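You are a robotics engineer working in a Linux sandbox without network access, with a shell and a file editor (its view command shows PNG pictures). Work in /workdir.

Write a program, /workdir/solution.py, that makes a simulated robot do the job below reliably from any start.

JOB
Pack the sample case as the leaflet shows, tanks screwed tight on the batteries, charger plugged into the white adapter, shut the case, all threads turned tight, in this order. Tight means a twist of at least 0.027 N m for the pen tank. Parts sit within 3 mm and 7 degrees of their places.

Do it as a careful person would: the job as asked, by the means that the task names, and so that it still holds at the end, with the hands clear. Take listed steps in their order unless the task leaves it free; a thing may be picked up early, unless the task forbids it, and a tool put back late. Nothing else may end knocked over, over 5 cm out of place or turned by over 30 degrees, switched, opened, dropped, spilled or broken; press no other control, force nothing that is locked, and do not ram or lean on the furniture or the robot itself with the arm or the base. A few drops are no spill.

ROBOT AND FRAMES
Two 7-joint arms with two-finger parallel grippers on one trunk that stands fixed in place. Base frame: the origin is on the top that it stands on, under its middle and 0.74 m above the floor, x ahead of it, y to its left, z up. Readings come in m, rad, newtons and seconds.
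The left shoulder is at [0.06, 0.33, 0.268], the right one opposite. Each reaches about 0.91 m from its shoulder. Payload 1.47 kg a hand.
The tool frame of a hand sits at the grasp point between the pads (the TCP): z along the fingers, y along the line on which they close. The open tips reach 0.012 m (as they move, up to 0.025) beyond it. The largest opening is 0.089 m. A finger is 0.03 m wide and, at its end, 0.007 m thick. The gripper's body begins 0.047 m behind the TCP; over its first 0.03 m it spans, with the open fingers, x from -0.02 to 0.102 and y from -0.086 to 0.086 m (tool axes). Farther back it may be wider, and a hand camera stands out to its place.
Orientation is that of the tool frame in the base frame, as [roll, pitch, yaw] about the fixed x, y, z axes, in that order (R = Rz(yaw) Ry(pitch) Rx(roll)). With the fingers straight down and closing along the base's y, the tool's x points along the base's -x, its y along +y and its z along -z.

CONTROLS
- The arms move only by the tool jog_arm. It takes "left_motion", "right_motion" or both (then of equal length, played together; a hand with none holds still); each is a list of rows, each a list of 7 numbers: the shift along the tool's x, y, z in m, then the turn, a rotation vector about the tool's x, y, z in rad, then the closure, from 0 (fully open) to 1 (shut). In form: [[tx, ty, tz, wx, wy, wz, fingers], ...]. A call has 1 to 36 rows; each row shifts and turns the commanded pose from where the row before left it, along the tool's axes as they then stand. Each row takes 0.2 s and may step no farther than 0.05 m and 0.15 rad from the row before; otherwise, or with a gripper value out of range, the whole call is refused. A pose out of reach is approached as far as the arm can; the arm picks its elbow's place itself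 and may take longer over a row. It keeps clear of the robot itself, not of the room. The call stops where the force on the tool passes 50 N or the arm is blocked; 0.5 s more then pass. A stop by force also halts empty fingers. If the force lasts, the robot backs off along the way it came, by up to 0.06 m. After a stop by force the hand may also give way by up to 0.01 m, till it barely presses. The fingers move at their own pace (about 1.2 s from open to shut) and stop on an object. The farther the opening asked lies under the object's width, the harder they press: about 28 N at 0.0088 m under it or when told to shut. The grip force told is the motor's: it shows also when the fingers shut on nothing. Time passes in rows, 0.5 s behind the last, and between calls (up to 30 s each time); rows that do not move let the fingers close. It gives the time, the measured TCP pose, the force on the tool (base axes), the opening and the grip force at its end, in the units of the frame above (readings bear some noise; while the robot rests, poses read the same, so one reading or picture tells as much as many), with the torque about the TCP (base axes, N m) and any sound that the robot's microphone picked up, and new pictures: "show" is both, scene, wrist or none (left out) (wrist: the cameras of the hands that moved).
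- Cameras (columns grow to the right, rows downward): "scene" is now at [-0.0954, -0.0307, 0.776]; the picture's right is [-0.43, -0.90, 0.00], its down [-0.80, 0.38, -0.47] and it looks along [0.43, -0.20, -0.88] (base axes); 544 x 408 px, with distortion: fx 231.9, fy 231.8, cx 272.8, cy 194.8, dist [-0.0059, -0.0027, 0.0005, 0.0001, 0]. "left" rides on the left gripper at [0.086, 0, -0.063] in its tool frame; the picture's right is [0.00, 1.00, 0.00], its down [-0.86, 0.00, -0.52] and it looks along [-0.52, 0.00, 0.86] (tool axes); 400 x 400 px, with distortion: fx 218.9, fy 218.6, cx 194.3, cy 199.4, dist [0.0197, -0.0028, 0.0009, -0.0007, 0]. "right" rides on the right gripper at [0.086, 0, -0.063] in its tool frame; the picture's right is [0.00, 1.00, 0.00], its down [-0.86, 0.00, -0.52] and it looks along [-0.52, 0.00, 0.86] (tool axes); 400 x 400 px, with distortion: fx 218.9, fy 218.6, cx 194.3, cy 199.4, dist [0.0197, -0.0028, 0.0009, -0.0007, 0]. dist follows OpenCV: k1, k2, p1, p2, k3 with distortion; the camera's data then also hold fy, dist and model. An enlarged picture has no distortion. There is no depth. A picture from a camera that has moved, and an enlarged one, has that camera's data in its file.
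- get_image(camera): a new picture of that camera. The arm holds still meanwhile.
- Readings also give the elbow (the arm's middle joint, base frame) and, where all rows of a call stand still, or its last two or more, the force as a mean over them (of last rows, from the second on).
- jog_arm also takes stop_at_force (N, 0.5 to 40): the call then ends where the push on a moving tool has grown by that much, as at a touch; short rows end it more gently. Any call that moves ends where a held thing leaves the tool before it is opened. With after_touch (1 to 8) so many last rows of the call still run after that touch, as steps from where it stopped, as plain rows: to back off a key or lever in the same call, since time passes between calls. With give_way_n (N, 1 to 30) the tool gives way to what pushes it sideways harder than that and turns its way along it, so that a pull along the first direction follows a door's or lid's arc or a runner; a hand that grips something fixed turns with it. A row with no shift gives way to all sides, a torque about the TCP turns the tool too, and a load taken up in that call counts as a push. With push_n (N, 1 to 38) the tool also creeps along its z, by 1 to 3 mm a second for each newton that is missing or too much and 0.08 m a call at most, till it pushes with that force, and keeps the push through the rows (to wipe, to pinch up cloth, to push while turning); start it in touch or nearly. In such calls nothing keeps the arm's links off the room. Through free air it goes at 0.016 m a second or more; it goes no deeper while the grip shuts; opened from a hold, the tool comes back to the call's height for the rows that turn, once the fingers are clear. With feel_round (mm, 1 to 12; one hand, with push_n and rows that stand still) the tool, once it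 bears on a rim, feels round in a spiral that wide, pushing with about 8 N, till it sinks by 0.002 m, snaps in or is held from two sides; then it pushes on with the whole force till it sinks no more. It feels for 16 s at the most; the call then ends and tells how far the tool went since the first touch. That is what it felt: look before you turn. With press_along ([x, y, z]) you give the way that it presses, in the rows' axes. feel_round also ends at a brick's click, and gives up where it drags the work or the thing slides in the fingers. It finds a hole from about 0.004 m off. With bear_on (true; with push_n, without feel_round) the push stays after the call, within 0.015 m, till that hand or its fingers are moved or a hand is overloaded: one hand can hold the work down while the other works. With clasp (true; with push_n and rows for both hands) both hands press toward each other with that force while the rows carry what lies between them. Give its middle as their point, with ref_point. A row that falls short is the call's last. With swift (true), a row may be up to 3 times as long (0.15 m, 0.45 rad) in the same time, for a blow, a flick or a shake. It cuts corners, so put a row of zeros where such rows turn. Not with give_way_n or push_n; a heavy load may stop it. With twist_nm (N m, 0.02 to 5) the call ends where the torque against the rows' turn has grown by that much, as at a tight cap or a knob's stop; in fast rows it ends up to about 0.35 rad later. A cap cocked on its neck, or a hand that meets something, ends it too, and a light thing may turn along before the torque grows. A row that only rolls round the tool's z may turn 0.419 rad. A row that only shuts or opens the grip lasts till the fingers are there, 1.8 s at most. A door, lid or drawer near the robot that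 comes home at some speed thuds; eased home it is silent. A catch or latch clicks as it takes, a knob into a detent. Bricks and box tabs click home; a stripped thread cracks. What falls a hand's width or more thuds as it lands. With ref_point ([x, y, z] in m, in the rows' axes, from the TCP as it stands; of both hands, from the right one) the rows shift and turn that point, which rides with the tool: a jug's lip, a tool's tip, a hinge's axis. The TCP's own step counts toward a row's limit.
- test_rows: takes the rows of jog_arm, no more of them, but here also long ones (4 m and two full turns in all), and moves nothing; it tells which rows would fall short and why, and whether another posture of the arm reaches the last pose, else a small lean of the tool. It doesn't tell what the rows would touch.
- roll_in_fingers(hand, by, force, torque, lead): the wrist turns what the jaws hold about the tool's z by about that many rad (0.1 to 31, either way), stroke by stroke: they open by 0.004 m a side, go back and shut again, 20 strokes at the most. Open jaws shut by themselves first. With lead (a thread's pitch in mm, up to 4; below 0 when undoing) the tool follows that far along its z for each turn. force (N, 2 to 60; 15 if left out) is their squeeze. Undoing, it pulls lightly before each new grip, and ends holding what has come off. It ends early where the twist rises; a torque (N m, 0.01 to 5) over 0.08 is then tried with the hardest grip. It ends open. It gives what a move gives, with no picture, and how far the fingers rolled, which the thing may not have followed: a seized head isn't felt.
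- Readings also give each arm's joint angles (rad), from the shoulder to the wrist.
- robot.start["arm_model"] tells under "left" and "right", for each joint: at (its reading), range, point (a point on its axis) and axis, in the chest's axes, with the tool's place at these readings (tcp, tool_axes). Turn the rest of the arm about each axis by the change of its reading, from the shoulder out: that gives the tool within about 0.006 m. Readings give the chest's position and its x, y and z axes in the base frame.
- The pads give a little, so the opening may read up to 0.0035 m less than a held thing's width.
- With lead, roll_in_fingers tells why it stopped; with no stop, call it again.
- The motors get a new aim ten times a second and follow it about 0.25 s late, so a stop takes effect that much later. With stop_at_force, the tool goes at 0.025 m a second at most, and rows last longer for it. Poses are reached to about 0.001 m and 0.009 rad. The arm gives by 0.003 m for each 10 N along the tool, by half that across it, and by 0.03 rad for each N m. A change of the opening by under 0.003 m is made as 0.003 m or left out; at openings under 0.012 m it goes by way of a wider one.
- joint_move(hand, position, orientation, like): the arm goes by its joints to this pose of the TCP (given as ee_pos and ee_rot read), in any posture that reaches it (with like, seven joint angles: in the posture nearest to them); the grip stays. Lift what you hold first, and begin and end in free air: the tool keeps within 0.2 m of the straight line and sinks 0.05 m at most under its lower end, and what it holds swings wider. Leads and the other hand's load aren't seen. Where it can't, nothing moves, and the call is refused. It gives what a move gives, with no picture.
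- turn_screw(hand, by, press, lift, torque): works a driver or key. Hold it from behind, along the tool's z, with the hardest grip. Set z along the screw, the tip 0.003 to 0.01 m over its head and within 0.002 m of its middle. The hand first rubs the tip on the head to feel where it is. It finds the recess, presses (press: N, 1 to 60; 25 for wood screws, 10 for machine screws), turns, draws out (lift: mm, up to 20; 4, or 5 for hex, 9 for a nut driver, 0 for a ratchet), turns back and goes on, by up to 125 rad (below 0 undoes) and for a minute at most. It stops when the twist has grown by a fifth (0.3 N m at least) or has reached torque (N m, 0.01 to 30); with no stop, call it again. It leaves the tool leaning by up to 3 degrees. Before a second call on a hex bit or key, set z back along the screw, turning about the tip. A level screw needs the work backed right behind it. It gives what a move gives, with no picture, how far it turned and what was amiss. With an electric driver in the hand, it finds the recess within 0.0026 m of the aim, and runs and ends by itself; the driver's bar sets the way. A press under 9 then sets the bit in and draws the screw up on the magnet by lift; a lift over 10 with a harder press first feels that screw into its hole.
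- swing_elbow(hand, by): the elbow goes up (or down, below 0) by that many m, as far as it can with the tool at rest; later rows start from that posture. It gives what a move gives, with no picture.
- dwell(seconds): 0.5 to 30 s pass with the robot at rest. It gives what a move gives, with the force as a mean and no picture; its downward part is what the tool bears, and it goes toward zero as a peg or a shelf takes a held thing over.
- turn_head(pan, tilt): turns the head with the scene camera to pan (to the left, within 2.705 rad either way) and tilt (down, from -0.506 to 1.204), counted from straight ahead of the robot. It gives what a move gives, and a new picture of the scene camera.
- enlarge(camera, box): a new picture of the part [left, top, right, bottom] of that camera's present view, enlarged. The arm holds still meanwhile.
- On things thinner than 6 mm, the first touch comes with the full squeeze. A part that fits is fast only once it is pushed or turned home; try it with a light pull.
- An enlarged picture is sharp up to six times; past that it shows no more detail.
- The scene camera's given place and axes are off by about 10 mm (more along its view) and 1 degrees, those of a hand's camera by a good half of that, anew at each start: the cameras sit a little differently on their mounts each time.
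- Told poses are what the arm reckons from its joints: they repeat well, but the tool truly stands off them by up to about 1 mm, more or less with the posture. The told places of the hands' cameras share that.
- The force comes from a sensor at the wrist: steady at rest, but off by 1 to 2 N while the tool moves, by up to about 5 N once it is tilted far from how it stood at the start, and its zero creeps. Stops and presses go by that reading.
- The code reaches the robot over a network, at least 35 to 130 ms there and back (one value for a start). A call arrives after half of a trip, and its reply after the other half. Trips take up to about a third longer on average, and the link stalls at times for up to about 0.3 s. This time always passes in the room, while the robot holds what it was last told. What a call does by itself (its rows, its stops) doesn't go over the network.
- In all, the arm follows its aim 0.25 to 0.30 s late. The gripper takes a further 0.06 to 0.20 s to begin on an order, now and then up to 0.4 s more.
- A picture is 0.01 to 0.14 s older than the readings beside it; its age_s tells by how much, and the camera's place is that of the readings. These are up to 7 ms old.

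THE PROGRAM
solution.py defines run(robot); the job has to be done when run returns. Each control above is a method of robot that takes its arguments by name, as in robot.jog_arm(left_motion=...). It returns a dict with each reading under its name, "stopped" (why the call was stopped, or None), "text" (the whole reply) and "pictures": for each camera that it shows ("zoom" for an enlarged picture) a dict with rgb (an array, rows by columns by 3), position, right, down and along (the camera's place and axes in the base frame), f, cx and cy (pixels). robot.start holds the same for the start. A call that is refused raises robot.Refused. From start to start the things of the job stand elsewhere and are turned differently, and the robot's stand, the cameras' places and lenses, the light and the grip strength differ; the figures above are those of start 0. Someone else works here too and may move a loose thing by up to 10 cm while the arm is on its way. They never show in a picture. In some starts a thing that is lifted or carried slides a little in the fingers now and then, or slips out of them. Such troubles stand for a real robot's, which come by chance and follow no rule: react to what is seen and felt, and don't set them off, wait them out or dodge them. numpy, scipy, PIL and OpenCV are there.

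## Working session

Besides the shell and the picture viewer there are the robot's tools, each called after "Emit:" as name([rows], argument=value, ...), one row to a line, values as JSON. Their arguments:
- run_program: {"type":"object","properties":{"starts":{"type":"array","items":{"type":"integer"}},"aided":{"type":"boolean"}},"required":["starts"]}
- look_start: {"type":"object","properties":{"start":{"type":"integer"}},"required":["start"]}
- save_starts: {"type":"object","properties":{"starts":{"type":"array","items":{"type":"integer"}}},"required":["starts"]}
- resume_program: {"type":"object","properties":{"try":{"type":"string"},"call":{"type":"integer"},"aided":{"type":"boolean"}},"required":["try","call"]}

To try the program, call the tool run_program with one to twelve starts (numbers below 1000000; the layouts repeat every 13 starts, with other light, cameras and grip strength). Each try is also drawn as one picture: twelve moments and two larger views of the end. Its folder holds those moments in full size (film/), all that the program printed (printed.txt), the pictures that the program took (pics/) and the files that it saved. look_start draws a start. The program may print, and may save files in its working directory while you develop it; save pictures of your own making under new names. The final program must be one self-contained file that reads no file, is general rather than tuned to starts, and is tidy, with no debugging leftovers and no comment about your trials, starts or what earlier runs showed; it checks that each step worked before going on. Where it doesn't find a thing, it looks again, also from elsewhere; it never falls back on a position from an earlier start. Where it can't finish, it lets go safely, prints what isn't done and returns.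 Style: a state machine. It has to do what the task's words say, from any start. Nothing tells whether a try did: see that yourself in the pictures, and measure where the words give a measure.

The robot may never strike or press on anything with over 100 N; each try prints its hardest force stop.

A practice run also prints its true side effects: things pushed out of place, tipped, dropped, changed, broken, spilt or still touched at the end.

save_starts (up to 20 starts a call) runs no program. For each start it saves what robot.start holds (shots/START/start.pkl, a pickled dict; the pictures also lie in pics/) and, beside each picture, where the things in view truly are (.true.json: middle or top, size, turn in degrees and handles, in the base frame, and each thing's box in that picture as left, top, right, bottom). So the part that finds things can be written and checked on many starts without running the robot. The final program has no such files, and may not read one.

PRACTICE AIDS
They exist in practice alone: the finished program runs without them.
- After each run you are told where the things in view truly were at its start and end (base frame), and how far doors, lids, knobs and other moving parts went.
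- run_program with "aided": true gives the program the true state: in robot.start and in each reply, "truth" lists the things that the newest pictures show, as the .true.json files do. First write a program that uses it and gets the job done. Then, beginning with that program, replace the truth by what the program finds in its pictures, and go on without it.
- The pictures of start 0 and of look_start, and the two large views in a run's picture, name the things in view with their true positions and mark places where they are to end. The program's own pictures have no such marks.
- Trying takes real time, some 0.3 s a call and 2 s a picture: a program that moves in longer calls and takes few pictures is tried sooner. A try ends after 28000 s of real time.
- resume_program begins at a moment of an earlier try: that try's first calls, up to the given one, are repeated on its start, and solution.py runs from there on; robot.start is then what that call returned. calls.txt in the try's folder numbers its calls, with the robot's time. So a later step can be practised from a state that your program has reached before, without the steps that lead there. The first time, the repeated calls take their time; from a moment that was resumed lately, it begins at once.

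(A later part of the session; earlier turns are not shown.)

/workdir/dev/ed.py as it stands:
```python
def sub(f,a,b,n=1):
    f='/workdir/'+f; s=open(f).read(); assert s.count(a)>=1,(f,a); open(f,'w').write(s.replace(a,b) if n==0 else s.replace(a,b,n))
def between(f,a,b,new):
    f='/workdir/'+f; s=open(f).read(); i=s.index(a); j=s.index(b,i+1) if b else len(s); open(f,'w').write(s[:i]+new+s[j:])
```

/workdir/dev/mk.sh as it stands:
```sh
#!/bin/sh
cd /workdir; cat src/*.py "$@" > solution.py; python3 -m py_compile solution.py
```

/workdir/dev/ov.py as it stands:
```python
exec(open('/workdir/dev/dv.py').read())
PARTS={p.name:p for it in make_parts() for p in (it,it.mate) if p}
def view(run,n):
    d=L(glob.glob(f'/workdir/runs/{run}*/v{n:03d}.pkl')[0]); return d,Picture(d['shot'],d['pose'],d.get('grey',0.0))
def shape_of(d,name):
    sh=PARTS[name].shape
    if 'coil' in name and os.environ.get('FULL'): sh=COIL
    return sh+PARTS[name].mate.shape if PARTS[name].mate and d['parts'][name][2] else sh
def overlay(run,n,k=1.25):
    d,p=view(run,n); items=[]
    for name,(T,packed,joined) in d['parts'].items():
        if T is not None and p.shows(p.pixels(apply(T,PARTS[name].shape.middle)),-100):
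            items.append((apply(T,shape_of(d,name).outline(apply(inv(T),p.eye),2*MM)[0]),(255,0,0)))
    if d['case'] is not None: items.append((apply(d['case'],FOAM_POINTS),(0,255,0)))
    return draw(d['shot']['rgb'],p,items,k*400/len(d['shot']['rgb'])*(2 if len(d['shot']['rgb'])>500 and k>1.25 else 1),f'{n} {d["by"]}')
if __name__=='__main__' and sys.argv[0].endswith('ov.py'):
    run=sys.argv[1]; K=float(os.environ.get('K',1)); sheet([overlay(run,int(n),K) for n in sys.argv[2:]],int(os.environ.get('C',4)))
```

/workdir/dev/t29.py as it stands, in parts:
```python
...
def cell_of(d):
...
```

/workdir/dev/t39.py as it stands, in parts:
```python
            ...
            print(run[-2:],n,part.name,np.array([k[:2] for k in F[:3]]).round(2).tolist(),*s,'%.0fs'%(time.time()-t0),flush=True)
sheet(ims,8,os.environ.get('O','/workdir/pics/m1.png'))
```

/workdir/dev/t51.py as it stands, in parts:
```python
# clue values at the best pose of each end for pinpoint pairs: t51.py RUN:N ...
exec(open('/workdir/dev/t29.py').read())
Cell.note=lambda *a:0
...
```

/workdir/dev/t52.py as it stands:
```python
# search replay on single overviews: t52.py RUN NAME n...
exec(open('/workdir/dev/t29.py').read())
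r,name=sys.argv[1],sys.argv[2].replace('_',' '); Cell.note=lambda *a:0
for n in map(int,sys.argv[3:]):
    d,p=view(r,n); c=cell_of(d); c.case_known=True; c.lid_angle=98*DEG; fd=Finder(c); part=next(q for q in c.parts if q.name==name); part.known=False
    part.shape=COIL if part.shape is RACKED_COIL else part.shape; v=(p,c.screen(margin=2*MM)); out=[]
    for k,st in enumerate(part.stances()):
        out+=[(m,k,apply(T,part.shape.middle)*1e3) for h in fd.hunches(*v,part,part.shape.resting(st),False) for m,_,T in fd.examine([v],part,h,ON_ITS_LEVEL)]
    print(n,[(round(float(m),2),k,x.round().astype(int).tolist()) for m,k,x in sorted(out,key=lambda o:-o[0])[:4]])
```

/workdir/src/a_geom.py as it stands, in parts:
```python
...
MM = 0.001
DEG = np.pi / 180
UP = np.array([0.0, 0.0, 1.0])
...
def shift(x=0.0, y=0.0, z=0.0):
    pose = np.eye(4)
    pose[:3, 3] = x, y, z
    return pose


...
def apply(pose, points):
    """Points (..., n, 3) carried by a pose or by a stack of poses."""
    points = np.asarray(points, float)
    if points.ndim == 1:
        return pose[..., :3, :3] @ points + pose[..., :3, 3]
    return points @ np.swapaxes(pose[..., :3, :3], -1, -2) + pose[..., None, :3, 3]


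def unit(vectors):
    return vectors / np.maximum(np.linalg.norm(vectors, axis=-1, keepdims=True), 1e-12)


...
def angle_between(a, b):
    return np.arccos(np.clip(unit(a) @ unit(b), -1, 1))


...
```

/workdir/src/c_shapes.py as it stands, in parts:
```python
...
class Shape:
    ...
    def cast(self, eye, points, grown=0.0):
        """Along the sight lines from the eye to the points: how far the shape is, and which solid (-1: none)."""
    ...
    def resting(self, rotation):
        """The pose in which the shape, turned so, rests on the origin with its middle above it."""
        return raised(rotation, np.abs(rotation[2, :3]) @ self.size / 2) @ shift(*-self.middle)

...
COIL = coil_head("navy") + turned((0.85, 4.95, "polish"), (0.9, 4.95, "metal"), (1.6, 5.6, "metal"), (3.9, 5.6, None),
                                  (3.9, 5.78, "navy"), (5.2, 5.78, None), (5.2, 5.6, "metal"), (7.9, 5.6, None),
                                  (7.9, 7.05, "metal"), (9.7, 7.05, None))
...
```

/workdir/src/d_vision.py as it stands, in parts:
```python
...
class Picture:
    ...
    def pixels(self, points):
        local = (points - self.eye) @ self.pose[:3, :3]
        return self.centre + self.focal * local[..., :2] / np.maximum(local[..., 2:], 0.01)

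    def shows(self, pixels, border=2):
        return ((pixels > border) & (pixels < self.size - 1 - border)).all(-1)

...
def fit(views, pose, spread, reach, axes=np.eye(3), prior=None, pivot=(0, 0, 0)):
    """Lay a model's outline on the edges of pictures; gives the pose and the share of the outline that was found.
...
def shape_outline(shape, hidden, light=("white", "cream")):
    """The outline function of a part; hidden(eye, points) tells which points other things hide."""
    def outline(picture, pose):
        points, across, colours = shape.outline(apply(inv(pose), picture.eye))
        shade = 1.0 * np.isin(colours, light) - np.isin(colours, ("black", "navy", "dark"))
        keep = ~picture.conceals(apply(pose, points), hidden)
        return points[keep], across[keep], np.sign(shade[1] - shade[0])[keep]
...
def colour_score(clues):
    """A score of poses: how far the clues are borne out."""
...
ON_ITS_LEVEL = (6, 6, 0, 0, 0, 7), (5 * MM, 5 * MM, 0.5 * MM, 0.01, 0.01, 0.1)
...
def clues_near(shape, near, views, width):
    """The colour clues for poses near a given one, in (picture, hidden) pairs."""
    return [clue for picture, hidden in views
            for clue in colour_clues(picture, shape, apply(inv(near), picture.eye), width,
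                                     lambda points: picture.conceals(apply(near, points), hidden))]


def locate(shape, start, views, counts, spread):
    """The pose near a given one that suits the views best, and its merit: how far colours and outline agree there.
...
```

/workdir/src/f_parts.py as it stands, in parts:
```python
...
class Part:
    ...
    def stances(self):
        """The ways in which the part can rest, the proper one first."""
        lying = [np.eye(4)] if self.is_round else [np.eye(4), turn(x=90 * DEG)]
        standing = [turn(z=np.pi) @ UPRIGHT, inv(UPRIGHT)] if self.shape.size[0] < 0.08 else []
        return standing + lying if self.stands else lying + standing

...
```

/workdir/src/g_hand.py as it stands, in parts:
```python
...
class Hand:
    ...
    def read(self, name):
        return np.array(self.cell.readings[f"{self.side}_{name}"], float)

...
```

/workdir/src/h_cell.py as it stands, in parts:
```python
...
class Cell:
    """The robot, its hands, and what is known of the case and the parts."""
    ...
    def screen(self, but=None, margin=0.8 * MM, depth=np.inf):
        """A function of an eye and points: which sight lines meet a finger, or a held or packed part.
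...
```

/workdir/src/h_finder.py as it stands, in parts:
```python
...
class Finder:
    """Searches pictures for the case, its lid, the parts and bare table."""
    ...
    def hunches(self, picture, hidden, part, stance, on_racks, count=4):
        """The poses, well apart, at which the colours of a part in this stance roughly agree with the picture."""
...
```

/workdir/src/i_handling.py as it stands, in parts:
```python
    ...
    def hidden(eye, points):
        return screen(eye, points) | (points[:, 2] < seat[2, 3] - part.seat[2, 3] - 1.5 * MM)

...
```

```bash
cd /workdir && sed -n '/STAGED coil 1/,/v76 pinpoint/p' runs/046_start118/log.txt | cut -c1-150; sed -n '/STAGED coil 1/,/v33 pinpoint/p' runs/046_start115/log.txt | cut -c1-150; sed -n 150,303p src/d_vision.py
```

```text
STAGED coil 1
SEARCH coil 1 [call 120, t 185, real 305]
    v18 find coil 1 [0.22 0.17 0.11 0.06 0.05]
    v19 find coil 1 [0.23 0.19 0.17 0.16 0.12]
    v20 find coil 1 [0.19 0.19 0.12 0.11 0.1 ]
    v20 find coil 1 [0.23 0.22 0.19 0.19 0.19]
    v21 find coil 1 [0.14 0.13 0.12 0.12 0.12]
    v22 find coil 1 [0.1  0.07 0.06 0.06 0.05]
    v23 find coil 1 [0.16 0.12 0.1  0.09 0.09]
    v24 find coil 1 [0.21 0.17 0.17 0.14 0.14]
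    v25 find coil 1 [0.14 0.12 0.11 0.1  0.09]
    v26 find coil 1 [0.06 0.06 0.05 0.   0.  ]
    v26 find coil 1 [0.23 0.22 0.21 0.19 0.19]
LOWER_LID coil 1 [call 197, t 301, real 509]
FIND_LID coil 1 [call 205, t 352, real 549]
    v27 lid at 72.0 0.87
PINPOINT coil 1 [call 214, t 363, real 561]
  TROUBLE no camera gets to the place [call 214]
RECOVER coil 1 [call 214, t 363, real 561]
SEARCH coil 1 [call 214, t 363, real 561]
    v28 find coil 1 [0.22 0.2  0.1  0.07 0.06]
    v29 find coil 1 [0.13 0.1  0.1  0.09 0.09]
    v30 find coil 1 [0.25 0.16 0.13 0.1  0.08]
    v31 find coil 1 [0.22 0.17 0.12 0.11 0.09]
    v32 find coil 1 [0.22 0.15 0.12 0.08 0.07]
    v33 find coil 1 [0.1  0.09 0.09 0.09 0.09]
    v34 find coil 1 [0.18 0.13 0.12 0.09 0.07]
    v35 find coil 1 [0.21 0.21 0.13 0.12 0.12]
    v36 find coil 1 [0.28 0.15 0.12 0.11 0.09]
    v37 find coil 1 [0.16 0.1  0.08 0.07 0.04]
    v37 find coil 1 [0.28 0.25 0.22 0.22 0.22]
OPEN_LID coil 1 [call 307, t 466, real 724]
    v37 opened [-0.2  0.1 -0.6]
SEARCH coil 1 [call 314, t 510, real 759]
    v38 case 0.99 [0.09 0.17 0.21 0.04 0.01 0.16]
FIND_LID coil 1 [call 323, t 518, real 773]
    v39 lid at 94.0 0.92
PINPOINT coil 1 [call 331, t 531, real 787]
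    v41 pinpoint [0.15 0.13 0.12 0.11] 0.15 [162.45 120.65   1.37] [ 0.29 -0.46  0.84]
  TROUBLE the coil 1 is not made out where it seemed to be [call 349]
RECOVER coil 1 [call 349, t 556, real 821]
SEARCH coil 1 [call 349, t 556, real 821]
    v42 find coil 1 [0.17 0.14 0.12 0.11 0.06]
    v43 find coil 1 [0.1  0.09 0.08 0.07 0.03]
    v44 find coil 1 [0.16 0.1  0.09 0.08 0.08]
    v45 find coil 1 [0.18 0.09 0.09 0.07 0.06]
    v46 find coil 1 [0.21 0.11 0.09 0.08 0.06]
    v47 find coil 1 [0.17 0.11 0.11 0.1  0.09]
    v48 find coil 1 [0.22 0.19 0.17 0.12 0.12]
    v49 find coil 1 [0.14 0.13 0.12 0.12 0.1 ]
    v50 find coil 1 [ 0.18  0.09  0.09  0.05 -0.01]
    v50 find coil 1 [0.22 0.21 0.19 0.18 0.18]
LOWER_LID coil 1 [call 415, t 650, real 983]
FIND_LID coil 1 [call 423, t 697, real 1017]
    v51 lid at 73.0 0.89
PINPOINT coil 1 [call 432, t 708, real 1028]
  TROUBLE no camera gets to the place [call 432]
RECOVER coil 1 [call 432, t 708, real 1028]
SEARCH coil 1 [call 432, t 708, real 1028]
    v52 find coil 1 [0.2  0.1  0.08 0.06 0.04]
    v53 find coil 1 [0.11 0.1  0.09 0.09 0.08]
    v54 find coil 1 [0.16 0.11 0.09 0.09 0.08]
    v55 find coil 1 [0.14 0.13 0.1  0.08 0.08]
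    v56 find coil 1 [0.15 0.14 0.12 0.1  0.08]
    v57 find coil 1 [0.22 0.1  0.09 0.08 0.07]
    v58 find coil 1 [0.22 0.18 0.17 0.16 0.13]
    v59 find coil 1 [0.16 0.11 0.07 0.05 0.05]
    v60 find coil 1 [0.11 0.1  0.09 0.08 0.07]
    v61 find coil 1 [0.15 0.14 0.13 0.12 0.1 ]
    v61 find coil 1 [0.22 0.22 0.2  0.18 0.17]
OPEN_LID coil 1 [call 516, t 798, real 1176]
    v61 opened [ 0.  -0.5 -0.1]
SEARCH coil 1 [call 522, t 841, real 1213]
    v62 case 0.99 [ 0.29 -0.13  0.03  0.   -0.06  0.18]
FIND_LID coil 1 [call 531, t 848, real 1228]
    v63 lid at 94.0 0.92
PINPOINT coil 1 [call 539, t 861, real 1242]
    v65 pinpoint [0.13 0.12 0.11 0.11] 0.13 [ 315.34 -342.96   22.26] [ 0.13 -0.98  0.13]
  TROUBLE the coil 1 is not made out where it seemed to be [call 551]
RECOVER coil 1 [call 551, t 875, real 1267]
SEARCH coil 1 [call 551, t 875, real 1267]
    v66 find coil 1 [0.16 0.13 0.11 0.09 0.08]
    v67 find coil 1 [0.19 0.12 0.11 0.1  0.1 ]
    v68 find coil 1 [0.21 0.11 0.08 0.04 0.04]
    v69 find coil 1 [0.14 0.11 0.1  0.1  0.1 ]
    v70 find coil 1 [0.18 0.12 0.07 0.05 0.04]
    v71 find coil 1 [0.17 0.1  0.1  0.09 0.07]
    v72 find coil 1 [0.09 0.05 0.05 0.  ]
    v73 find coil 1 [0.19 0.09 0.08 0.07 0.06]
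    v74 find coil 1 [0.18 0.1  0.09 0.08 0.07]
    v74 find coil 1 [0.21 0.19 0.19 0.18 0.18]
PINPOINT coil 1 [call 627, t 992, real 1475]
    v76 pinpoint [0.59 0.57 0.39 0.36] 0.59 [328.67 -69.31  10.68] [-0.  0. -1.]
STAGED coil 1
SEARCH coil 1 [call 146, t 220, real 350]
    v23 find coil 1 [0.19 0.16 0.11 0.06 0.01]
    v24 find coil 1 [0.18 0.16 0.11 0.09 0.08]
    v25 find coil 1 [0.13 0.12 0.1  0.08 0.08]
    v25 find coil 1 [0.19 0.18 0.16 0.16 0.13]
    v26 find coil 1 [0.15 0.15 0.14 0.13 0.13]
    v27 find coil 1 [0.11 0.11 0.1  0.09 0.09]
    v28 find coil 1 [0.13 0.13 0.12 0.1  0.05]
    v29 find coil 1 [0.16 0.14 0.13 0.09 0.07]
    v30 find coil 1 [0.15 0.13 0.04 0.04 0.  ]
    v31 find coil 1 [0.1  0.02 0.   0.   0.  ]
    v31 find coil 1 [0.19 0.18 0.16 0.16 0.16]
PINPOINT coil 1 [call 222, t 334, real 536]
    v33 pinpoint [0.55 0.54 0.53 0.26] 0.55 [329.15 -85.52  11.18] [-0.   -0.01 -1.  ]
        values = score(tries.reshape(-1, 4, 4)).reshape(len(poses), -1)
        poses, values = tries[np.arange(len(poses)), values.argmax(1)], values.max(1)
    order = np.argsort(-values)
    return poses[order], values[order]


def lattice(pose, moves, counts):
    """The pose nudged by all whole multiples of the moves, up to counts either way."""
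    mixes = np.array(list(itertools.product(*[range(-count, count + 1) for count in counts]))) @ np.array(moves)
    poses = np.tile(pose, (len(mixes), 1, 1))
    poses[:, :3, :3] = Rotation.from_rotvec(mixes[:, 3:]).as_matrix() @ pose[:3, :3]
    poses[:, :3, 3] += mixes[:, :3]
    return poses


def contrast_score(picture, points, across, brighter, width):
    """A score of poses: how far the picture gets brighter, darker or just different across an outline, as it should."""
    def score(poses):
        inner, outer = (picture.sample(picture.tones, picture.pixels(apply(poses, points + side * width * across)))
                        for side in (-1, 1))
        step = np.where(brighter == 0, np.abs(outer - inner).max(2), (outer - inner).mean(2) * brighter)
        return np.clip(step, -0.3, 0.3).mean(1) / 0.3
    return score


def colour_clues(picture, shape, eye, width, hidden=lambda points: np.zeros(len(points), bool)):
    """Where the shape's colours begin and end, seen from an eye in its frame: picture, colour map, points in and out.

    The navy rings are too thin for that; they only have to show near their places, and only from the side. The bare
    foot of a coil that stands on its head mirrors the ceiling.
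    """
    points, across, borders = shape.outline(eye, 1.5 * width)
    pairs = np.array([points - width * across, points + width * across])
    colours = shape.colours[shape.cast(eye, pairs.reshape(-1, 3))[1]].reshape(2, -1)
    if "polish" in shape.colours and unit(eye)[0] < -0.95:
        colours[colours != "outside"] = "white"
    usable = (colours[0] != colours[1]) & ~hidden(pairs[0]) & ~hidden(pairs[1])
    clues = []
    for colour in (*PALETTE, *SHADES):
        inside, outside = np.concatenate([pairs[:, usable & (colours[0] == colour)],
                                          pairs[::-1, usable & (colours[1] == colour)]], 1)
        if colour == "navy":
            inside, outside = points[(borders == colour).any(0) & ~hidden(points) & (abs(unit(eye)[0]) < 0.95)], None
        if len(inside) * width > 6.5 * MM:
            spread = int(0.7 * width * picture.focal / np.linalg.norm(eye)) if outside is None else 0
            likeness = cv2.dilate(picture.likeness(colour), np.ones((2 * spread + 1,) * 2))
            clues.append((picture, likeness, inside, outside))
    return clues


def clue_weights(clues):
    return np.sqrt([len(inside) for _, _, inside, _ in clues])


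def colour_score(clues):
    """A score of poses: how far the clues are borne out."""
    weights = clue_weights(clues)

    def score(poses):
        total = np.zeros(len(poses))
        for (picture, likeness, *sides), weight in zip(clues, weights):
            inside, outside = (0 if side is None else picture.sample(likeness, picture.pixels(apply(poses, side)))
                               for side in sides)
            total += weight / weights.sum() * np.clip(inside - outside, -1, 1).mean(1)
        return total
    return score


def work_grid(spacing, height):
    """Points all over the part of the table where things may lie."""
    (x0, y0), (x1, y1) = TABLE_AREA
    return np.stack(np.meshgrid(np.arange(x0, x1, spacing), np.arange(y0, y1, spacing), height), -1).reshape(-1, 3)


def search_near(score, pose, steps, counts, pivot, axes=np.eye(3)):
    """The best poses and their scores, up to counts steps away: shifts along the axes, then turns about the pivot."""
    to_pivot, searched = shift(*pivot), np.nonzero(counts)[0]
    moves = (np.kron(np.eye(2), axes.T) * np.array(steps)[:, None])[searched]
    poses, values = search(lambda poses: score(poses @ inv(to_pivot)),
                           lattice(pose @ to_pivot, moves, np.array(counts)[searched]), moves, 3)
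    return poses @ inv(to_pivot), values


GOOD_MERIT, FAIR_MERIT, SLIGHT_MERIT = 0.55, 0.33, 0.12
# How far a resting part is sought (in steps of 2 mm and 5 degrees), and how far it may then be fitted.
ON_ITS_LEVEL = (6, 6, 0, 0, 0, 7), (5 * MM, 5 * MM, 0.5 * MM, 0.01, 0.01, 0.1)
ANYHOW = (2, 2, 2, 3, 3, 2), (5 * MM, 5 * MM, 5 * MM, 0.1, 0.1, 0.1)


def clues_near(shape, near, views, width):
    """The colour clues for poses near a given one, in (picture, hidden) pairs."""
    return [clue for picture, hidden in views
            for clue in colour_clues(picture, shape, apply(inv(near), picture.eye), width,
                                     lambda points: picture.conceals(apply(near, points), hidden))]


def locate(shape, start, views, counts, spread):
    """The pose near a given one that suits the views best, and its merit: how far colours and outline agree there.

    One picture tells depth badly, so with only one the part keeps its height. Two never agree to a hair, so each is
    judged at a pose fitted to it alone.
    """
    pose, steps = start, [2 * MM] * 3 + [5 * DEG] * 3
    for counts in (counts, np.minimum(counts, (1, 1, 1, 1, 1, 2))):
        score = colour_score(clues_near(shape, pose, views, 1.3 * MM))
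        pose = search_near(score, pose, steps, counts, shape.middle)[0][0]
    outlines = [(picture, shape_outline(shape, hidden)) for picture, hidden in views]
    swung = lattice(pose @ shift(*shape.middle), [(0, 0, 0, 0, 0, 3.5 * DEG)], [1])[[1, 0, 2]] @ shift(*-shape.middle)
    pose, share = max((fit(outlines, near, spread, 2 * MM, pivot=shape.middle) for near in (*swung, start)),
                      key=lambda fitted: fitted[1])
    fits = [(pose, share)]
    if len(views) == 1:
        middle = apply(pose, shape.middle)
        sight = middle - views[0][0].eye
        pose = shift(*sight / sight[2] * (apply(start, shape.middle) - middle)[2]) @ pose
    else:
        fits = [fit([outline], pose, [0.3 * MM] * 3 + [0.01] * 3, 1.5 * MM, pivot=shape.middle) for outline in outlines]
    clues = [clues_near(shape, near, [view], MM) for view, (near, _) in zip(views, fits)]
    colours = np.average([colour_score(seen)(near[None])[0] for seen, (near, _) in zip(clues, fits)],
                         weights=[1 + clue_weights(seen).sum() for seen in clues])
    return pose, colours * np.mean([np.sqrt(share) for _, share in fits])


def combine(sightings):
    """The nudge that sets a part on its mate, from (eye, part's pose, mate's pose) for each camera.

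    A camera is trusted across its line of sight far more than along it.
    """
    weights, sums = np.zeros((6, 6)), np.zeros(6)
    for eye, part, mate in sightings:
        sideways = unit(np.cross(mate[:3, 0], part[:3, 3] - eye))
        weight = np.eye(6)
        weight[:3, :3] += 30 * np.outer(sideways, sideways)
        weight[3:, 3:] += 30 * np.outer(np.cross(mate[:3, 0], sideways), np.cross(mate[:3, 0], sideways))
        weights, sums = weights + weight, sums + weight @ offset(part, mate)
    return np.linalg.solve(weights, sums)


def stitch(shots):
    """One shot from overlapping enlarged shots of a view, from the top left one to the bottom right one."""
    first, last = shots[0], shots[-1]
    size = [int(len(last["rgb"]) + first[key] - last[key]) - 2 for key in ("cx", "cy")]
    canvas = np.zeros((size[1], size[0], 3), np.float32)
    for shot in shots:
        scale = first["f"] / shot["f"]
        onto = np.array([[scale, 0, first["cx"] - scale * shot["cx"]], [0, scale, first["cy"] - scale * shot["cy"]]])
        tile = cv2.warpAffine(shot["rgb"].astype(np.float32), onto, size, borderValue=(np.nan,) * 3)
        covered = np.isfinite(tile[..., 0])
        shared = covered & (canvas.min(2) > 40)
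        exposure = np.median(canvas[shared] / (tile[shared] + 0.1)) if shared.any() else 1.0
        canvas[covered] = exposure * tile[covered]
    return {**first, "rgb": canvas}
```

```bash
cd /workdir && cat dev/t29.py dev/t51.py; cat > dev/t55.py <<'EOF'
# crops of a spot in several views: t55.py RUN x y z n...
exec(open('/workdir/dev/t29.py').read())
r=sys.argv[1]; pt=np.array(list(map(float,sys.argv[2:5]))); ims=[]
for n in map(int,sys.argv[5:]):
    d,p=view(r,n); px=p.pixels(pt[None])[0]
    if not p.shows(px[None])[0]: continue
    k=p.focal/np.linalg.norm(pt-p.eye)*.025; rgb=d['shot']['rgb']
    M=np.array([[100/k,0,100-px[0]*100/k],[0,100/k,100-px[1]*100/k]]); im=cv2.warpAffine(rgb,M,(200,200),flags=cv2.INTER_CUBIC)
    cv2.putText(im,'%d %.0fpx'%(n,2*k),(2,12),0,.45,(255,0,0),1); ims.append(im)
while len(ims)%6: ims.append(0*ims[0])
from PIL import Image; Image.fromarray(np.vstack([np.hstack(ims[i:i+6]) for i in range(0,len(ims),6)])).save('pics/m1.png')
EOF
python3 dev/t55.py 046_start118 0.3287 -0.0693 0.011 18 19 20 21 22 23 24 25 26 75 76 && cp pics/m1.png pics/m2.png && python3 dev/t55.py 046_start115 0.329 -0.0855 0.011 23 24 25 26 27 28 29 30 31 32 33 && python3 -c "
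from PIL import Image; import numpy as np
Image.fromarray(np.vstack([np.array(Image.open('pics/m%d.png'%i)) for i in (2,1)])).save('pics/m1.png')"
```

```text
exec(open('/workdir/dev/ov.py').read())
def cell_of(d):
    m=mock(0); c=m.cell; c.case=d['case']
    for s,(tool,op,name,hold) in d['hands'].items():
        h=c.hands[s]; c.readings[s+'_ee_pos']=tool[:3,3]; c.readings[s+'_ee_rot']=Rotation.from_matrix(tool[:3,:3]).as_euler('xyz'); c.readings[s+'_grip_width']=op; h.hold=hold
        h.part=next((p for p in c.parts if p.name==name),None)
    c.items=[p for p in c.items if p.name in d['parts']]
    for p in list(c.items):
        if p.mate and d['parts'][p.name][2]: p.join_mate()
    for p in c.parts:
        T,p.packed,_=d['parts'][p.name]; p.known=T is not None; p.pose=T
        if p.packed: p.seat=inv(c.case)@T
    return c
def views(run,by):
    for f in sorted(glob.glob(f'/workdir/runs/{run}*/v*.pkl')):
        d=L(f)
        if d['by'] in by: yield f.split('/')[-2][-2:],d,Picture(d['shot'],d['pose'],d['grey'])
if sys.argv[0].endswith('t29.py'):
  ims=[]; Cell.note=lambda *a:0; R=[]
  for s,d,p in views('026',('check_case',)):
    c=cell_of(d); before=c.case; o=case_outline(c.screen(margin=2*MM)); P=o(p,c.case)[0]
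    T,share=fit([(p,o)],c.case,[0.01,0.01,0.001,0.003,0.003,0.1],2*MM)
    R.append((share,len(P),s,d['n'],d['hands'][d['side']][2],d,p,P,np.linalg.norm(offset(before,T)[:3])*1e3))
  R.sort(key=lambda r:r[0]); print([(round(r[0],2),)+r[1:5]+(round(r[8],1),) for r in R[:16]],len(R),np.median([r[0] for r in R]))
  seen=set()
  for r in R:
    if (r[2],r[4]) not in seen and len(ims)<4: seen.add((r[2],r[4])); ims.append(draw(r[5]['shot']['rgb'],r[6],[(apply(r[5]['case'],r[7]),(0,255,0))],.85,str(r[2:5])))
  sheet(ims,4)
# clue values at the best pose of each end for pinpoint pairs: t51.py RUN:N ...
exec(open('/workdir/dev/t29.py').read())
Cell.note=lambda *a:0
def pair(r,n,name):
    (d0,p0),(d1,p1)=view(r,n-1),view(r,n)
    c0,c=cell_of(d0),cell_of(d1); c.case_known=True; c.lid_angle=98*DEG; fd=Finder(c)
    part=next(q for q in c.parts if q.name==name); q0=next(q for q in c0.parts if q.name==name)
    part.shape=COIL if part.shape is RACKED_COIL else part.shape; part.pose=q0.pose; part.known=False
    return fd,part,[(p0,c0.screen(q0)),(p1,c.screen(part))],(d0,d1)
if sys.argv[0].endswith('t51.py'):
  ims=[]
  for a in sys.argv[1:]:
    r,n,name=a.split(':'); n=int(n); fd,part,views,ds=pair(r,n,name.replace('_',' '))
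    t=min((t for t in ds[1]['truth'] if 'coil' in t['name']),key=lambda t:np.linalg.norm(part.centre-t['centre']))
    start=shift(*t['centre'])@(inv(UPRIGHT) if t['tilt']>150 else UPRIGHT)@shift(*-part.shape.middle)
    pose,merit=locate(part.shape,start,views,*ANYHOW); print(a,'merit',merit,(apply(pose,part.shape.middle)-t['centre'])*1e3,pose[:3,0])
    for v,d in zip(views,ds):
        near,share=fit([(v[0],shape_outline(part.shape,v[1]))],pose,[0.3*MM]*3+[.01]*3,1.5*MM,pivot=part.shape.middle)
        cl=clues_near(part.shape,near,[v],MM); print('  share %.2f'%share,'slant %.0f'%(angle_between(UP,v[0].eye-pose[:3,3])/DEG),[(len(c[2]),c[3] is None,round(float(colour_score([c])(near[None])[0]),2)) for c in cl])
        u=v[0].pixels(apply(near,part.shape.middle)).astype(int); k=3
        im=draw(d['shot']['rgb'],v[0],[(apply(near,part.shape.outline(apply(inv(near),v[0].eye))[0]),(255,0,0))]+[(apply(near,c[2]),(0,255,0)) for c in cl],k)
        ims.append(np.pad(im,((200,200),(200,200),(0,0)))[u[1]*k:u[1]*k+400,u[0]*k:u[0]*k+400])
  sheet(ims,4)
```

View /workdir/pics/m1.png

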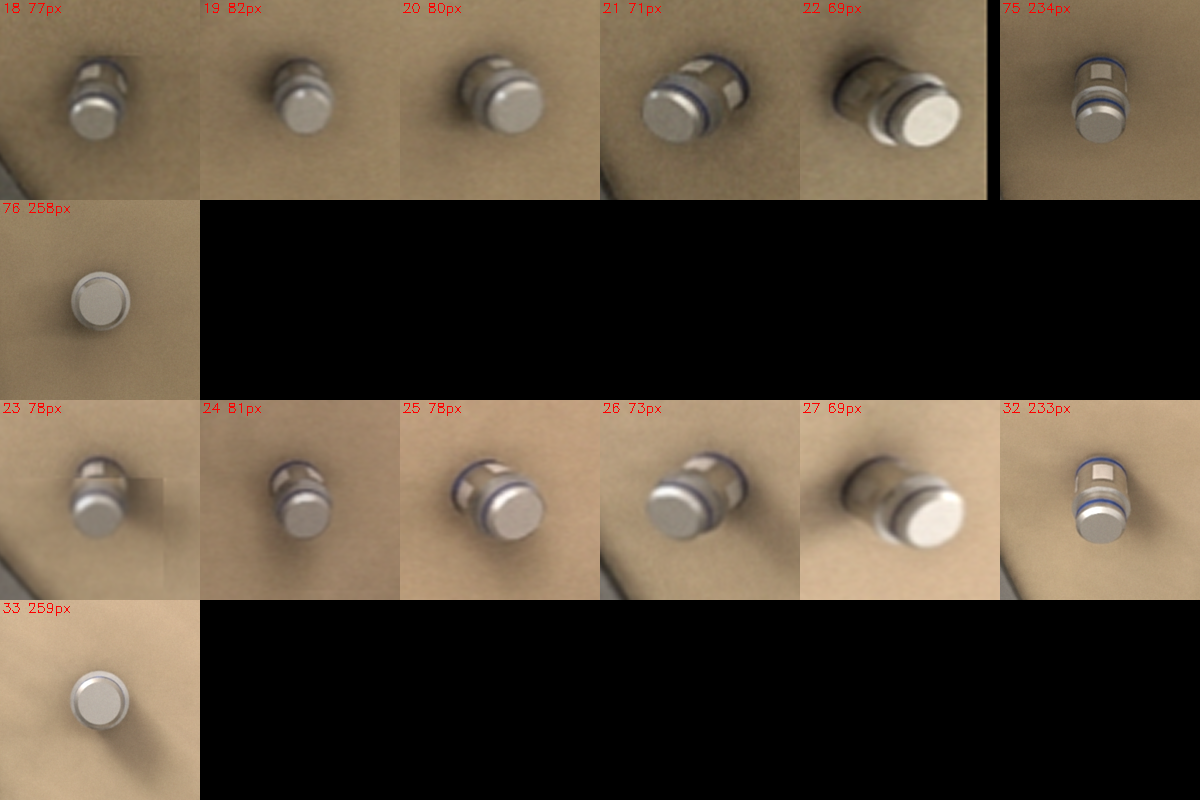

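```bash
cd /workdir && sed -n 1,100p src/d_vision.py; cat > dev/t56.py <<'EOF'
# clue values at the true pose in overviews: t56.py RUN NAME x y z STANCE n...
exec(open('/workdir/dev/t29.py').read())
Cell.note=lambda *a:0
r,name=sys.argv[1],sys.argv[2].replace('_',' '); pt=np.array(list(map(float,sys.argv[3:6]))); st=int(sys.argv[6])
for n in map(int,sys.argv[7:]):
    d,p=view(r,n)
    if not p.shows(p.pixels(pt[None]))[0]: continue
    c=cell_of(d); c.case_known=True; c.lid_angle=98*DEG; fd=Finder(c); part=next(q for q in c.parts if q.name==name); part.known=False; part.shape=COIL
    v=(p,c.screen(margin=2*MM)); T=shift(*pt)@part.stances()[st]@shift(*-COIL.middle)
    pose,merit=locate(COIL,T,[v],*ON_ITS_LEVEL); _,share=fit([(p,shape_outline(COIL,v[1]))],pose,[.3*MM]*3+[.01]*3,1.5*MM,pivot=COIL.middle)
    cl=clues_near(COIL,pose,[v],MM); stance=COIL.resting(part.stances()[st])
    H=[np.linalg.norm(apply(h,COIL.middle)-pt)*1e3 for h in fd.hunches(*v,part,stance,False)]
    print(n,'merit %.2f share %.2f'%(merit,share),((apply(pose,COIL.middle)-pt)*1e3).round(1),'slant %.0f'%(angle_between(UP,p.eye-pt)/DEG),[(len(c[2]),c[3] is None,round(float(colour_score([c])(pose[None])[0]),2)) for c in cl],'hunches',np.round(H))
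EOF
python3 dev/t56.py 046_start118 coil_1 0.3287 -0.0693 0.011 1 18 19 20 21 22; python3 dev/t56.py 046_start115 coil_1 0.329 -0.0855 0.011 1 23 24 25 26 27
```

```text
# ---------------------------------------------------------------- vision

# Colours against the boards' grey, as logarithms: brightness, red over green, green over blue.
PALETTE = {"red": (-0.5, 0.88, -0.09), "yellow": (0, 0.12, 0.72), "green": (-0.4, -0.79, 0.3),
           "brown": (-0.6, 0.29, 0.22), "purple": (-0.45, 0.27, -0.54), "blue": (0.1, -0.28, -0.13),
           "orange": (-0.2, 0.37, 0.62), "navy": (-0.3, -0.085, -0.17)}
# Colours told by their contrast with what lies beside them: the step in brightness, and their tint.
SHADES = {"white": (0.25, 0, 0), "cream": (0.25, 0.05, 0.16), "black": (-0.2, 0, 0)}


class Picture:
    """An undistorted picture with its camera's pose (x right, y down, z along the view)."""

    def __init__(self, shot, pose, grey=0.0):
        self.pose, self.eye, self.maps = pose, pose[:3, 3], {}
        self.focal, self.centre = shot["f"], np.array([shot["cx"], shot["cy"]])
        self.size = np.array(shot["rgb"].shape[1::-1])
        self.tones = np.log(cv2.GaussianBlur(shot["rgb"].astype(np.float32), (0, 0), 0.8) + 12) - np.float32(grey)

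    def pixels(self, points):
        local = (points - self.eye) @ self.pose[:3, :3]
        return self.centre + self.focal * local[..., :2] / np.maximum(local[..., 2:], 0.01)

    def shows(self, pixels, border=2):
        return ((pixels > border) & (pixels < self.size - 1 - border)).all(-1)

    def conceals(self, points, hidden):
        """Which points lie outside the picture or, by hidden(eye, points), behind something."""
        return ~self.shows(self.pixels(points), 3) | hidden(self.eye, points)

    def sample(self, image, pixels):
        pixels = pixels.astype(np.float32)
        return cv2.remap(image, pixels[..., 0], pixels[..., 1], cv2.INTER_LINEAR, borderMode=cv2.BORDER_REPLICATE)

    def grey(self):
        """The tone of the boards and the foam: of all that is not dark in the work area, the less yellow part."""
        pixels = self.pixels(work_grid(4 * MM, 0.0))
        tones = self.sample(self.tones, pixels[None, self.shows(pixels, 40)])[0]
        tones = tones[tones.mean(1) > np.percentile(tones.mean(1), 80) - 0.8]
        yellow = tones[:, 0] - tones[:, 2]
        return np.median(tones[yellow < np.percentile(yellow, 10) + 0.12], 0)

    def likeness(self, colour):
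        """A map of how well each pixel agrees with a colour; a step of 1 is a clear border."""
        if colour not in self.maps:
            light, tint = self.tones.mean(2), -np.diff(self.tones) @ np.complex64([1, 1j])
            if colour in SHADES:
                step, *wanted = SHADES[colour]
                self.maps[colour] = light / step - np.abs(tint - complex(*wanted)) / 0.2
            else:
                brightness, *wanted = PALETTE[colour]
                ratio = tint / complex(*wanted)
                self.maps[colour] = (np.clip((np.abs(ratio) - 0.4) / 0.25, 0, 1)
                                     * np.exp(-(np.angle(ratio) / 0.25) ** 2 - ((light - brightness) / 0.9) ** 2))
        return self.maps[colour]

    def edges(self, points, across, brighter, reach):
        """For each outline point the strongest edge near it: its pixel, its normal and a weight.

        brighter is +1 or -1 where the picture is known to get brighter or darker across the outline, else 0.
        """
        pixels = self.pixels(points)
        tangent = unit(self.pixels(points + 0.1 * MM * np.cross(unit(points - self.eye), across)) - pixels)
        normal = np.c_[tangent[:, 1], -tangent[:, 0]]
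        normal *= np.sign(((self.pixels(points + 0.1 * MM * across) - pixels) * normal).sum(1, keepdims=True))
        steps = np.arange(-reach - 2, reach + 2.01, 0.5)
        lines = pixels[:, None] + steps[:, None] * normal[:, None]
        profile = np.mean([self.sample(self.tones, lines + side * tangent[:, None]) for side in (-1.5, 0, 1.5)], 0)
        profile = np.exp(profile) / np.exp(profile.mean(1, keepdims=True))
        slope, steps = profile[:, 2:] - profile[:, :-2], steps[1:-1]
        strength = np.linalg.norm(slope, axis=2) * (slope.sum(2) * brighter[:, None] >= 0)
        before, here, after = strength[:, :-2], strength[:, 1:-1], strength[:, 2:]
        merit = np.sqrt(here) * (here >= before) * (here > after) * np.exp(-(steps[1:-1] / reach) ** 2)
        best = np.arange(len(points)), merit.argmax(1)
        a, b, c = before[best], here[best], after[best]
        found = steps[1:-1][best[1]] + 0.25 * (a - c) / np.minimum(a - 2 * b + c, -1e-9)
        weight = np.clip(b / 0.08 - 0.25, 0, 1) * (merit[best] > 0) * self.shows(pixels, 3)
        return pixels + np.clip(found, -reach - 1, reach + 1)[:, None] * normal, normal, weight


def fit(views, pose, spread, reach, axes=np.eye(3), prior=None, pivot=(0, 0, 0)):
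    """Lay a model's outline on the edges of pictures; gives the pose and the share of the outline that was found.

    views holds (picture, outline) pairs, where outline(picture, pose) gives the points, their directions across
    and the brighter side in the model's frame. spread tells how far the pose may lie from the prior (three
    shifts along the axes, three turns about the model's pivot), and reach how far off edges are sought at first.
    """
    prior = pose if prior is None else prior
    scale = np.kron(np.eye(2), axes.T) / np.array(spread)[:, None]
    stiffness, share, to_pivot = scale.T @ scale, 0.0, shift(*pivot)
    for stage, shrink in enumerate((1, 0.7, 0.45, 0.3, 0.2, 0.12)):
        if stage % 2 == 0:
            outlines = [outline(picture, pose) for picture, outline in views]
        matches = []
        for (picture, _), (points, across, brighter) in zip(views, outlines):
            if len(points) < 8:
                return prior, 0.0
            density = picture.focal / np.linalg.norm(apply(pose, points.mean(0)) - picture.eye)
            near = max(2.0, shrink * reach * density)
            found = picture.edges(apply(pose, points), across @ pose[:3, :3].T, brighter, near)
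18 merit 0.00 share 0.67 [ 0.3  0.5 -0. ] slant 31 [(66, True, 0.0)] hunches [ 11. 194.  99. 107.]
19 merit 0.00 share 0.57 [1.  0.4 0. ] slant 24 [(64, True, 0.0)] hunches [  9. 287. 258. 239.]
20 merit 0.00 share 0.63 [ 1.1  0.2 -0. ] slant 28 [(65, True, 0.0)] hunches [  9. 431. 152. 188.]
21 merit 0.01 share 0.67 [ 0.2  0.9 -0. ] slant 38 [(76, True, 0.01)] hunches [ 12. 325. 142. 210.]
22 merit 0.00 share 0.70 [-0.6 -0.7 -0. ] slant 40 [(84, True, 0.0)] hunches [ 10. 348. 154. 275.]
23 merit 0.00 share 0.58 [0.2 0.2 0. ] slant 30 [(64, True, 0.0)] hunches [ 12. 146. 227. 165.]
24 merit 0.00 share 0.68 [ 0.   0.3 -0. ] slant 26 [(61, True, 0.0)] hunches [  9. 160. 209. 197.]
25 merit 0.02 share 0.74 [-0.2  0.6 -0. ] slant 30 [(64, True, 0.02)] hunches [  9. 450. 169. 161.]
26 merit 0.00 share 0.62 [0.4 0.5 0. ] slant 36 [(73, True, 0.0)] hunches [323. 233. 169.  87.]
27 merit 0.00 share 0.62 [ 0.4 -0.4  0. ] slant 40 [(81, True, 0.0)] hunches [334. 280. 297. 113.]
```

```bash
cd /workdir && cat > /tmp/e.py <<'EOF'
exec(open('dev/ed.py').read())
between('src/d_vision.py','''    The navy rings are too thin for that;''','''    usable = (colours[0] != colours[1])''','''    The navy rings are too thin for that; they only have to show near their places, and only from the side or from
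    close by. The bare foot of a coil that stands on its head mirrors the ceiling, and so does its flange.
    """
    points, across, borders = shape.outline(eye, 1.5 * width)
    pairs = np.array([points - width * across, points + width * across])
    colours = shape.colours[shape.cast(eye, pairs.reshape(-1, 3))[1]].reshape(2, -1)
    endways, density = unit(eye)[0], picture.focal / np.linalg.norm(eye)
    rings_show = abs(endways) < (0.95 if density > 2.5 / MM else 0.72)
    if "polish" in shape.colours and endways < -0.72:
        colours[colours != "outside" if endways < -0.95 else colours == "polish"] = "white"
''')
sub('src/d_vision.py','''& ~hidden(points) & (abs(unit(eye)[0]) < 0.95)], None''','''& ~hidden(points) & rings_show], None''')
sub('src/d_vision.py','''int(0.7 * width * picture.focal / np.linalg.norm(eye))''','''int(0.7 * width * density)''')
EOF
python3 /tmp/e.py; cat dev/ed.py; sed -n 172,200p src/d_vision.py; dev/mk.sh; python3 dev/t56.py 046_start118 coil_1 0.3287 -0.0693 0.011 1 18 19 20 21 22; python3 dev/t56.py 046_start115 coil_1 0.329 -0.0855 0.011 1 23 24 25 26 27;  (python3 dev/t52.py 046_start115 coil_1 23 24 25 26 27 28 29 30 31 > /tmp/a.txt &); python3 dev/t52.py 046_start118 coil_1 18 19 20 21 22 23 24 25 26; sleep 5; cat /tmp/a.txt
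```

```text
def sub(f,a,b,n=1):
    f='/workdir/'+f; s=open(f).read(); assert s.count(a)>=1,(f,a); open(f,'w').write(s.replace(a,b) if n==0 else s.replace(a,b,n))
def between(f,a,b,new):
    f='/workdir/'+f; s=open(f).read(); i=s.index(a); j=s.index(b,i+1) if b else len(s); open(f,'w').write(s[:i]+new+s[j:])
    return score


def colour_clues(picture, shape, eye, width, hidden=lambda points: np.zeros(len(points), bool)):
    """Where the shape's colours begin and end, seen from an eye in its frame: picture, colour map, points in and out.

    The navy rings are too thin for that; they only have to show near their places, and only from the side or from
    close by. The bare foot of a coil that stands on its head mirrors the ceiling, and so does its flange.
    """
    points, across, borders = shape.outline(eye, 1.5 * width)
    pairs = np.array([points - width * across, points + width * across])
    colours = shape.colours[shape.cast(eye, pairs.reshape(-1, 3))[1]].reshape(2, -1)
    endways, density = unit(eye)[0], picture.focal / np.linalg.norm(eye)
    rings_show = abs(endways) < (0.95 if density > 2.5 / MM else 0.72)
    if "polish" in shape.colours and endways < -0.72:
        colours[colours != "outside" if endways < -0.95 else colours == "polish"] = "white"
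    usable = (colours[0] != colours[1]) & ~hidden(pairs[0]) & ~hidden(pairs[1])
    clues = []
    for colour in (*PALETTE, *SHADES):
        inside, outside = np.concatenate([pairs[:, usable & (colours[0] == colour)],
                                          pairs[::-1, usable & (colours[1] == colour)]], 1)
        if colour == "navy":
            inside, outside = points[(borders == colour).any(0) & ~hidden(points) & rings_show], None
        if len(inside) * width > 6.5 * MM:
            spread = int(0.7 * width * density) if outside is None else 0
            likeness = cv2.dilate(picture.likeness(colour), np.ones((2 * spread + 1,) * 2))
            clues.append((picture, likeness, inside, outside))
    return clues

18 merit 0.35 share 0.66 [ 0.4  0.5 -0. ] slant 31 [(74, False, 0.44)] hunches [ 11. 194.  99. 107.]
19 merit 0.61 share 0.57 [1.  0.4 0. ] slant 24 [(77, False, 0.8)] hunches [  9. 287. 258. 239.]
20 merit 0.56 share 0.65 [ 1.2  0.2 -0. ] slant 28 [(76, False, 0.68)] hunches [  9. 431. 152. 188.]
21 merit 0.32 share 0.67 [ 0.2  0.9 -0. ] slant 38 [(73, False, 0.39)] hunches [ 12. 325. 142. 210.]
22 merit 0.76 share 0.73 [-0.7 -0.7 -0. ] slant 40 [(72, False, 0.89)] hunches [ 10. 348. 154. 275.]
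23 merit 0.02 share 0.58 [0.2 0.2 0. ] slant 30 [(77, False, 0.02)] hunches [ 12. 146. 227. 165.]
24 merit 0.52 share 0.68 [ 0.   0.3 -0. ] slant 26 [(76, False, 0.62)] hunches [  9. 160. 209. 197.]
25 merit 0.55 share 0.74 [-0.2  0.6 -0. ] slant 30 [(76, False, 0.65)] hunches [  9. 450. 169. 161.]
26 merit 0.10 share 0.68 [ 0.8  0.8 -0. ] slant 36 [(72, False, 0.12)] hunches [323. 233. 169.  87.]
27 merit 0.68 share 0.63 [ 0.4 -0.4  0. ] slant 40 [(71, False, 0.86)] hunches [334. 280. 297. 113.]
18 [(0.44, 1, [334, -71, 19]), (0.43, 2, [162, 120, 15]), (0.36, 0, [335, -71, 19]), (0.26, 1, [335, -164, 32])]
19 [(0.63, 1, [332, -66, 19]), (0.36, 2, [171, -207, 28]), (0.3, 2, [337, -353, 28]), (0.28, 0, [334, -67, 19])]
20 [(0.54, 1, [332, -66, 19]), (0.4, 2, [168, -208, 28]), (0.31, 0, [334, -66, 19]), (0.28, 2, [171, -209, 28])]
21 [(0.37, 1, [332, -73, 19]), (0.36, 1, [313, -405, 32]), (0.25, 1, [240, -176, 32]), (0.18, 0, [341, -396, 32])]
22 [(0.78, 1, [322, -69, 19]), (0.35, 2, [346, -403, 28]), (0.34, 2, [336, -402, 28]), (0.13, 0, [219, -314, 32])]
23 [(0.54, 2, [140, 145, 15]), (0.32, 2, [162, -19, 15]), (0.28, 2, [152, 140, 15]), (0.25, 1, [473, 195, 19])]
24 [(0.5, 1, [339, -408, 32]), (0.37, 2, [118, -83, 15]), (0.36, 2, [173, -220, 28]), (0.36, 1, [208, -413, 32])]
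25 [(0.49, 1, [339, -411, 32]), (0.28, 1, [269, -411, 32]), (0.19, 0, [197, -388, 32]), (0.17, 0, [206, -416, 32])]
26 [(0.23, 1, [307, -512, 19]), (0.1, 0, [304, -553, 19]), (0.09, 0, [307, -506, 19]), (0.04, 0, [81, -874, 19])]
23 [(0.45, 1, [336, -88, 19]), (0.31, 0, [336, -87, 19]), (0.16, 2, [175, 133, 15]), (0.1, 0, [215, -182, 32])]
24 [(0.6, 1, [331, -82, 19]), (0.29, 2, [190, -192, 28]), (0.26, 0, [332, -81, 19]), (0.11, 2, [193, -227, 28])]
25 [(0.6, 1, [331, -81, 19]), (0.27, 0, [333, -80, 19]), (0.16, 0, [325, -153, 32]), (0.12, 2, [197, -160, 28])]
26 [(0.29, 1, [248, -247, 32]), (0.26, 1, [356, -315, 32]), (0.26, 0, [334, -88, 19]), (0.23, 2, [187, -204, 28])]
27 [(0.36, 2, [345, -428, 15]), (0.32, 1, [234, -149, 32]), (0.16, 2, [331, -423, 15]), (0.14, 0, [223, -195, 32])]
28 [(0.28, 2, [171, 29, 15]), (0.13, 2, [160, 118, 15]), (0.12, 0, [205, 76, 19]), (0.1, 0, [114, 359, 19])]
29 [(0.49, 2, [125, -27, 15]), (0.45, 1, [333, -409, 32]), (0.35, 1, [201, -397, 32]), (0.25, 1, [265, -402, 32])]
30 [(0.44, 1, [332, -410, 32]), (0.25, 1, [263, -404, 32]), (0.22, 0, [325, -410, 32]), (0.15, 2, [193, -343, 28])]
31 [(0.18, 1, [213, -689, 19]), (0.16, 0, [303, -583, 19]), (0.03, 0, [299, -554, 19]), (0.01, 2, [90, -629, 15])]
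```

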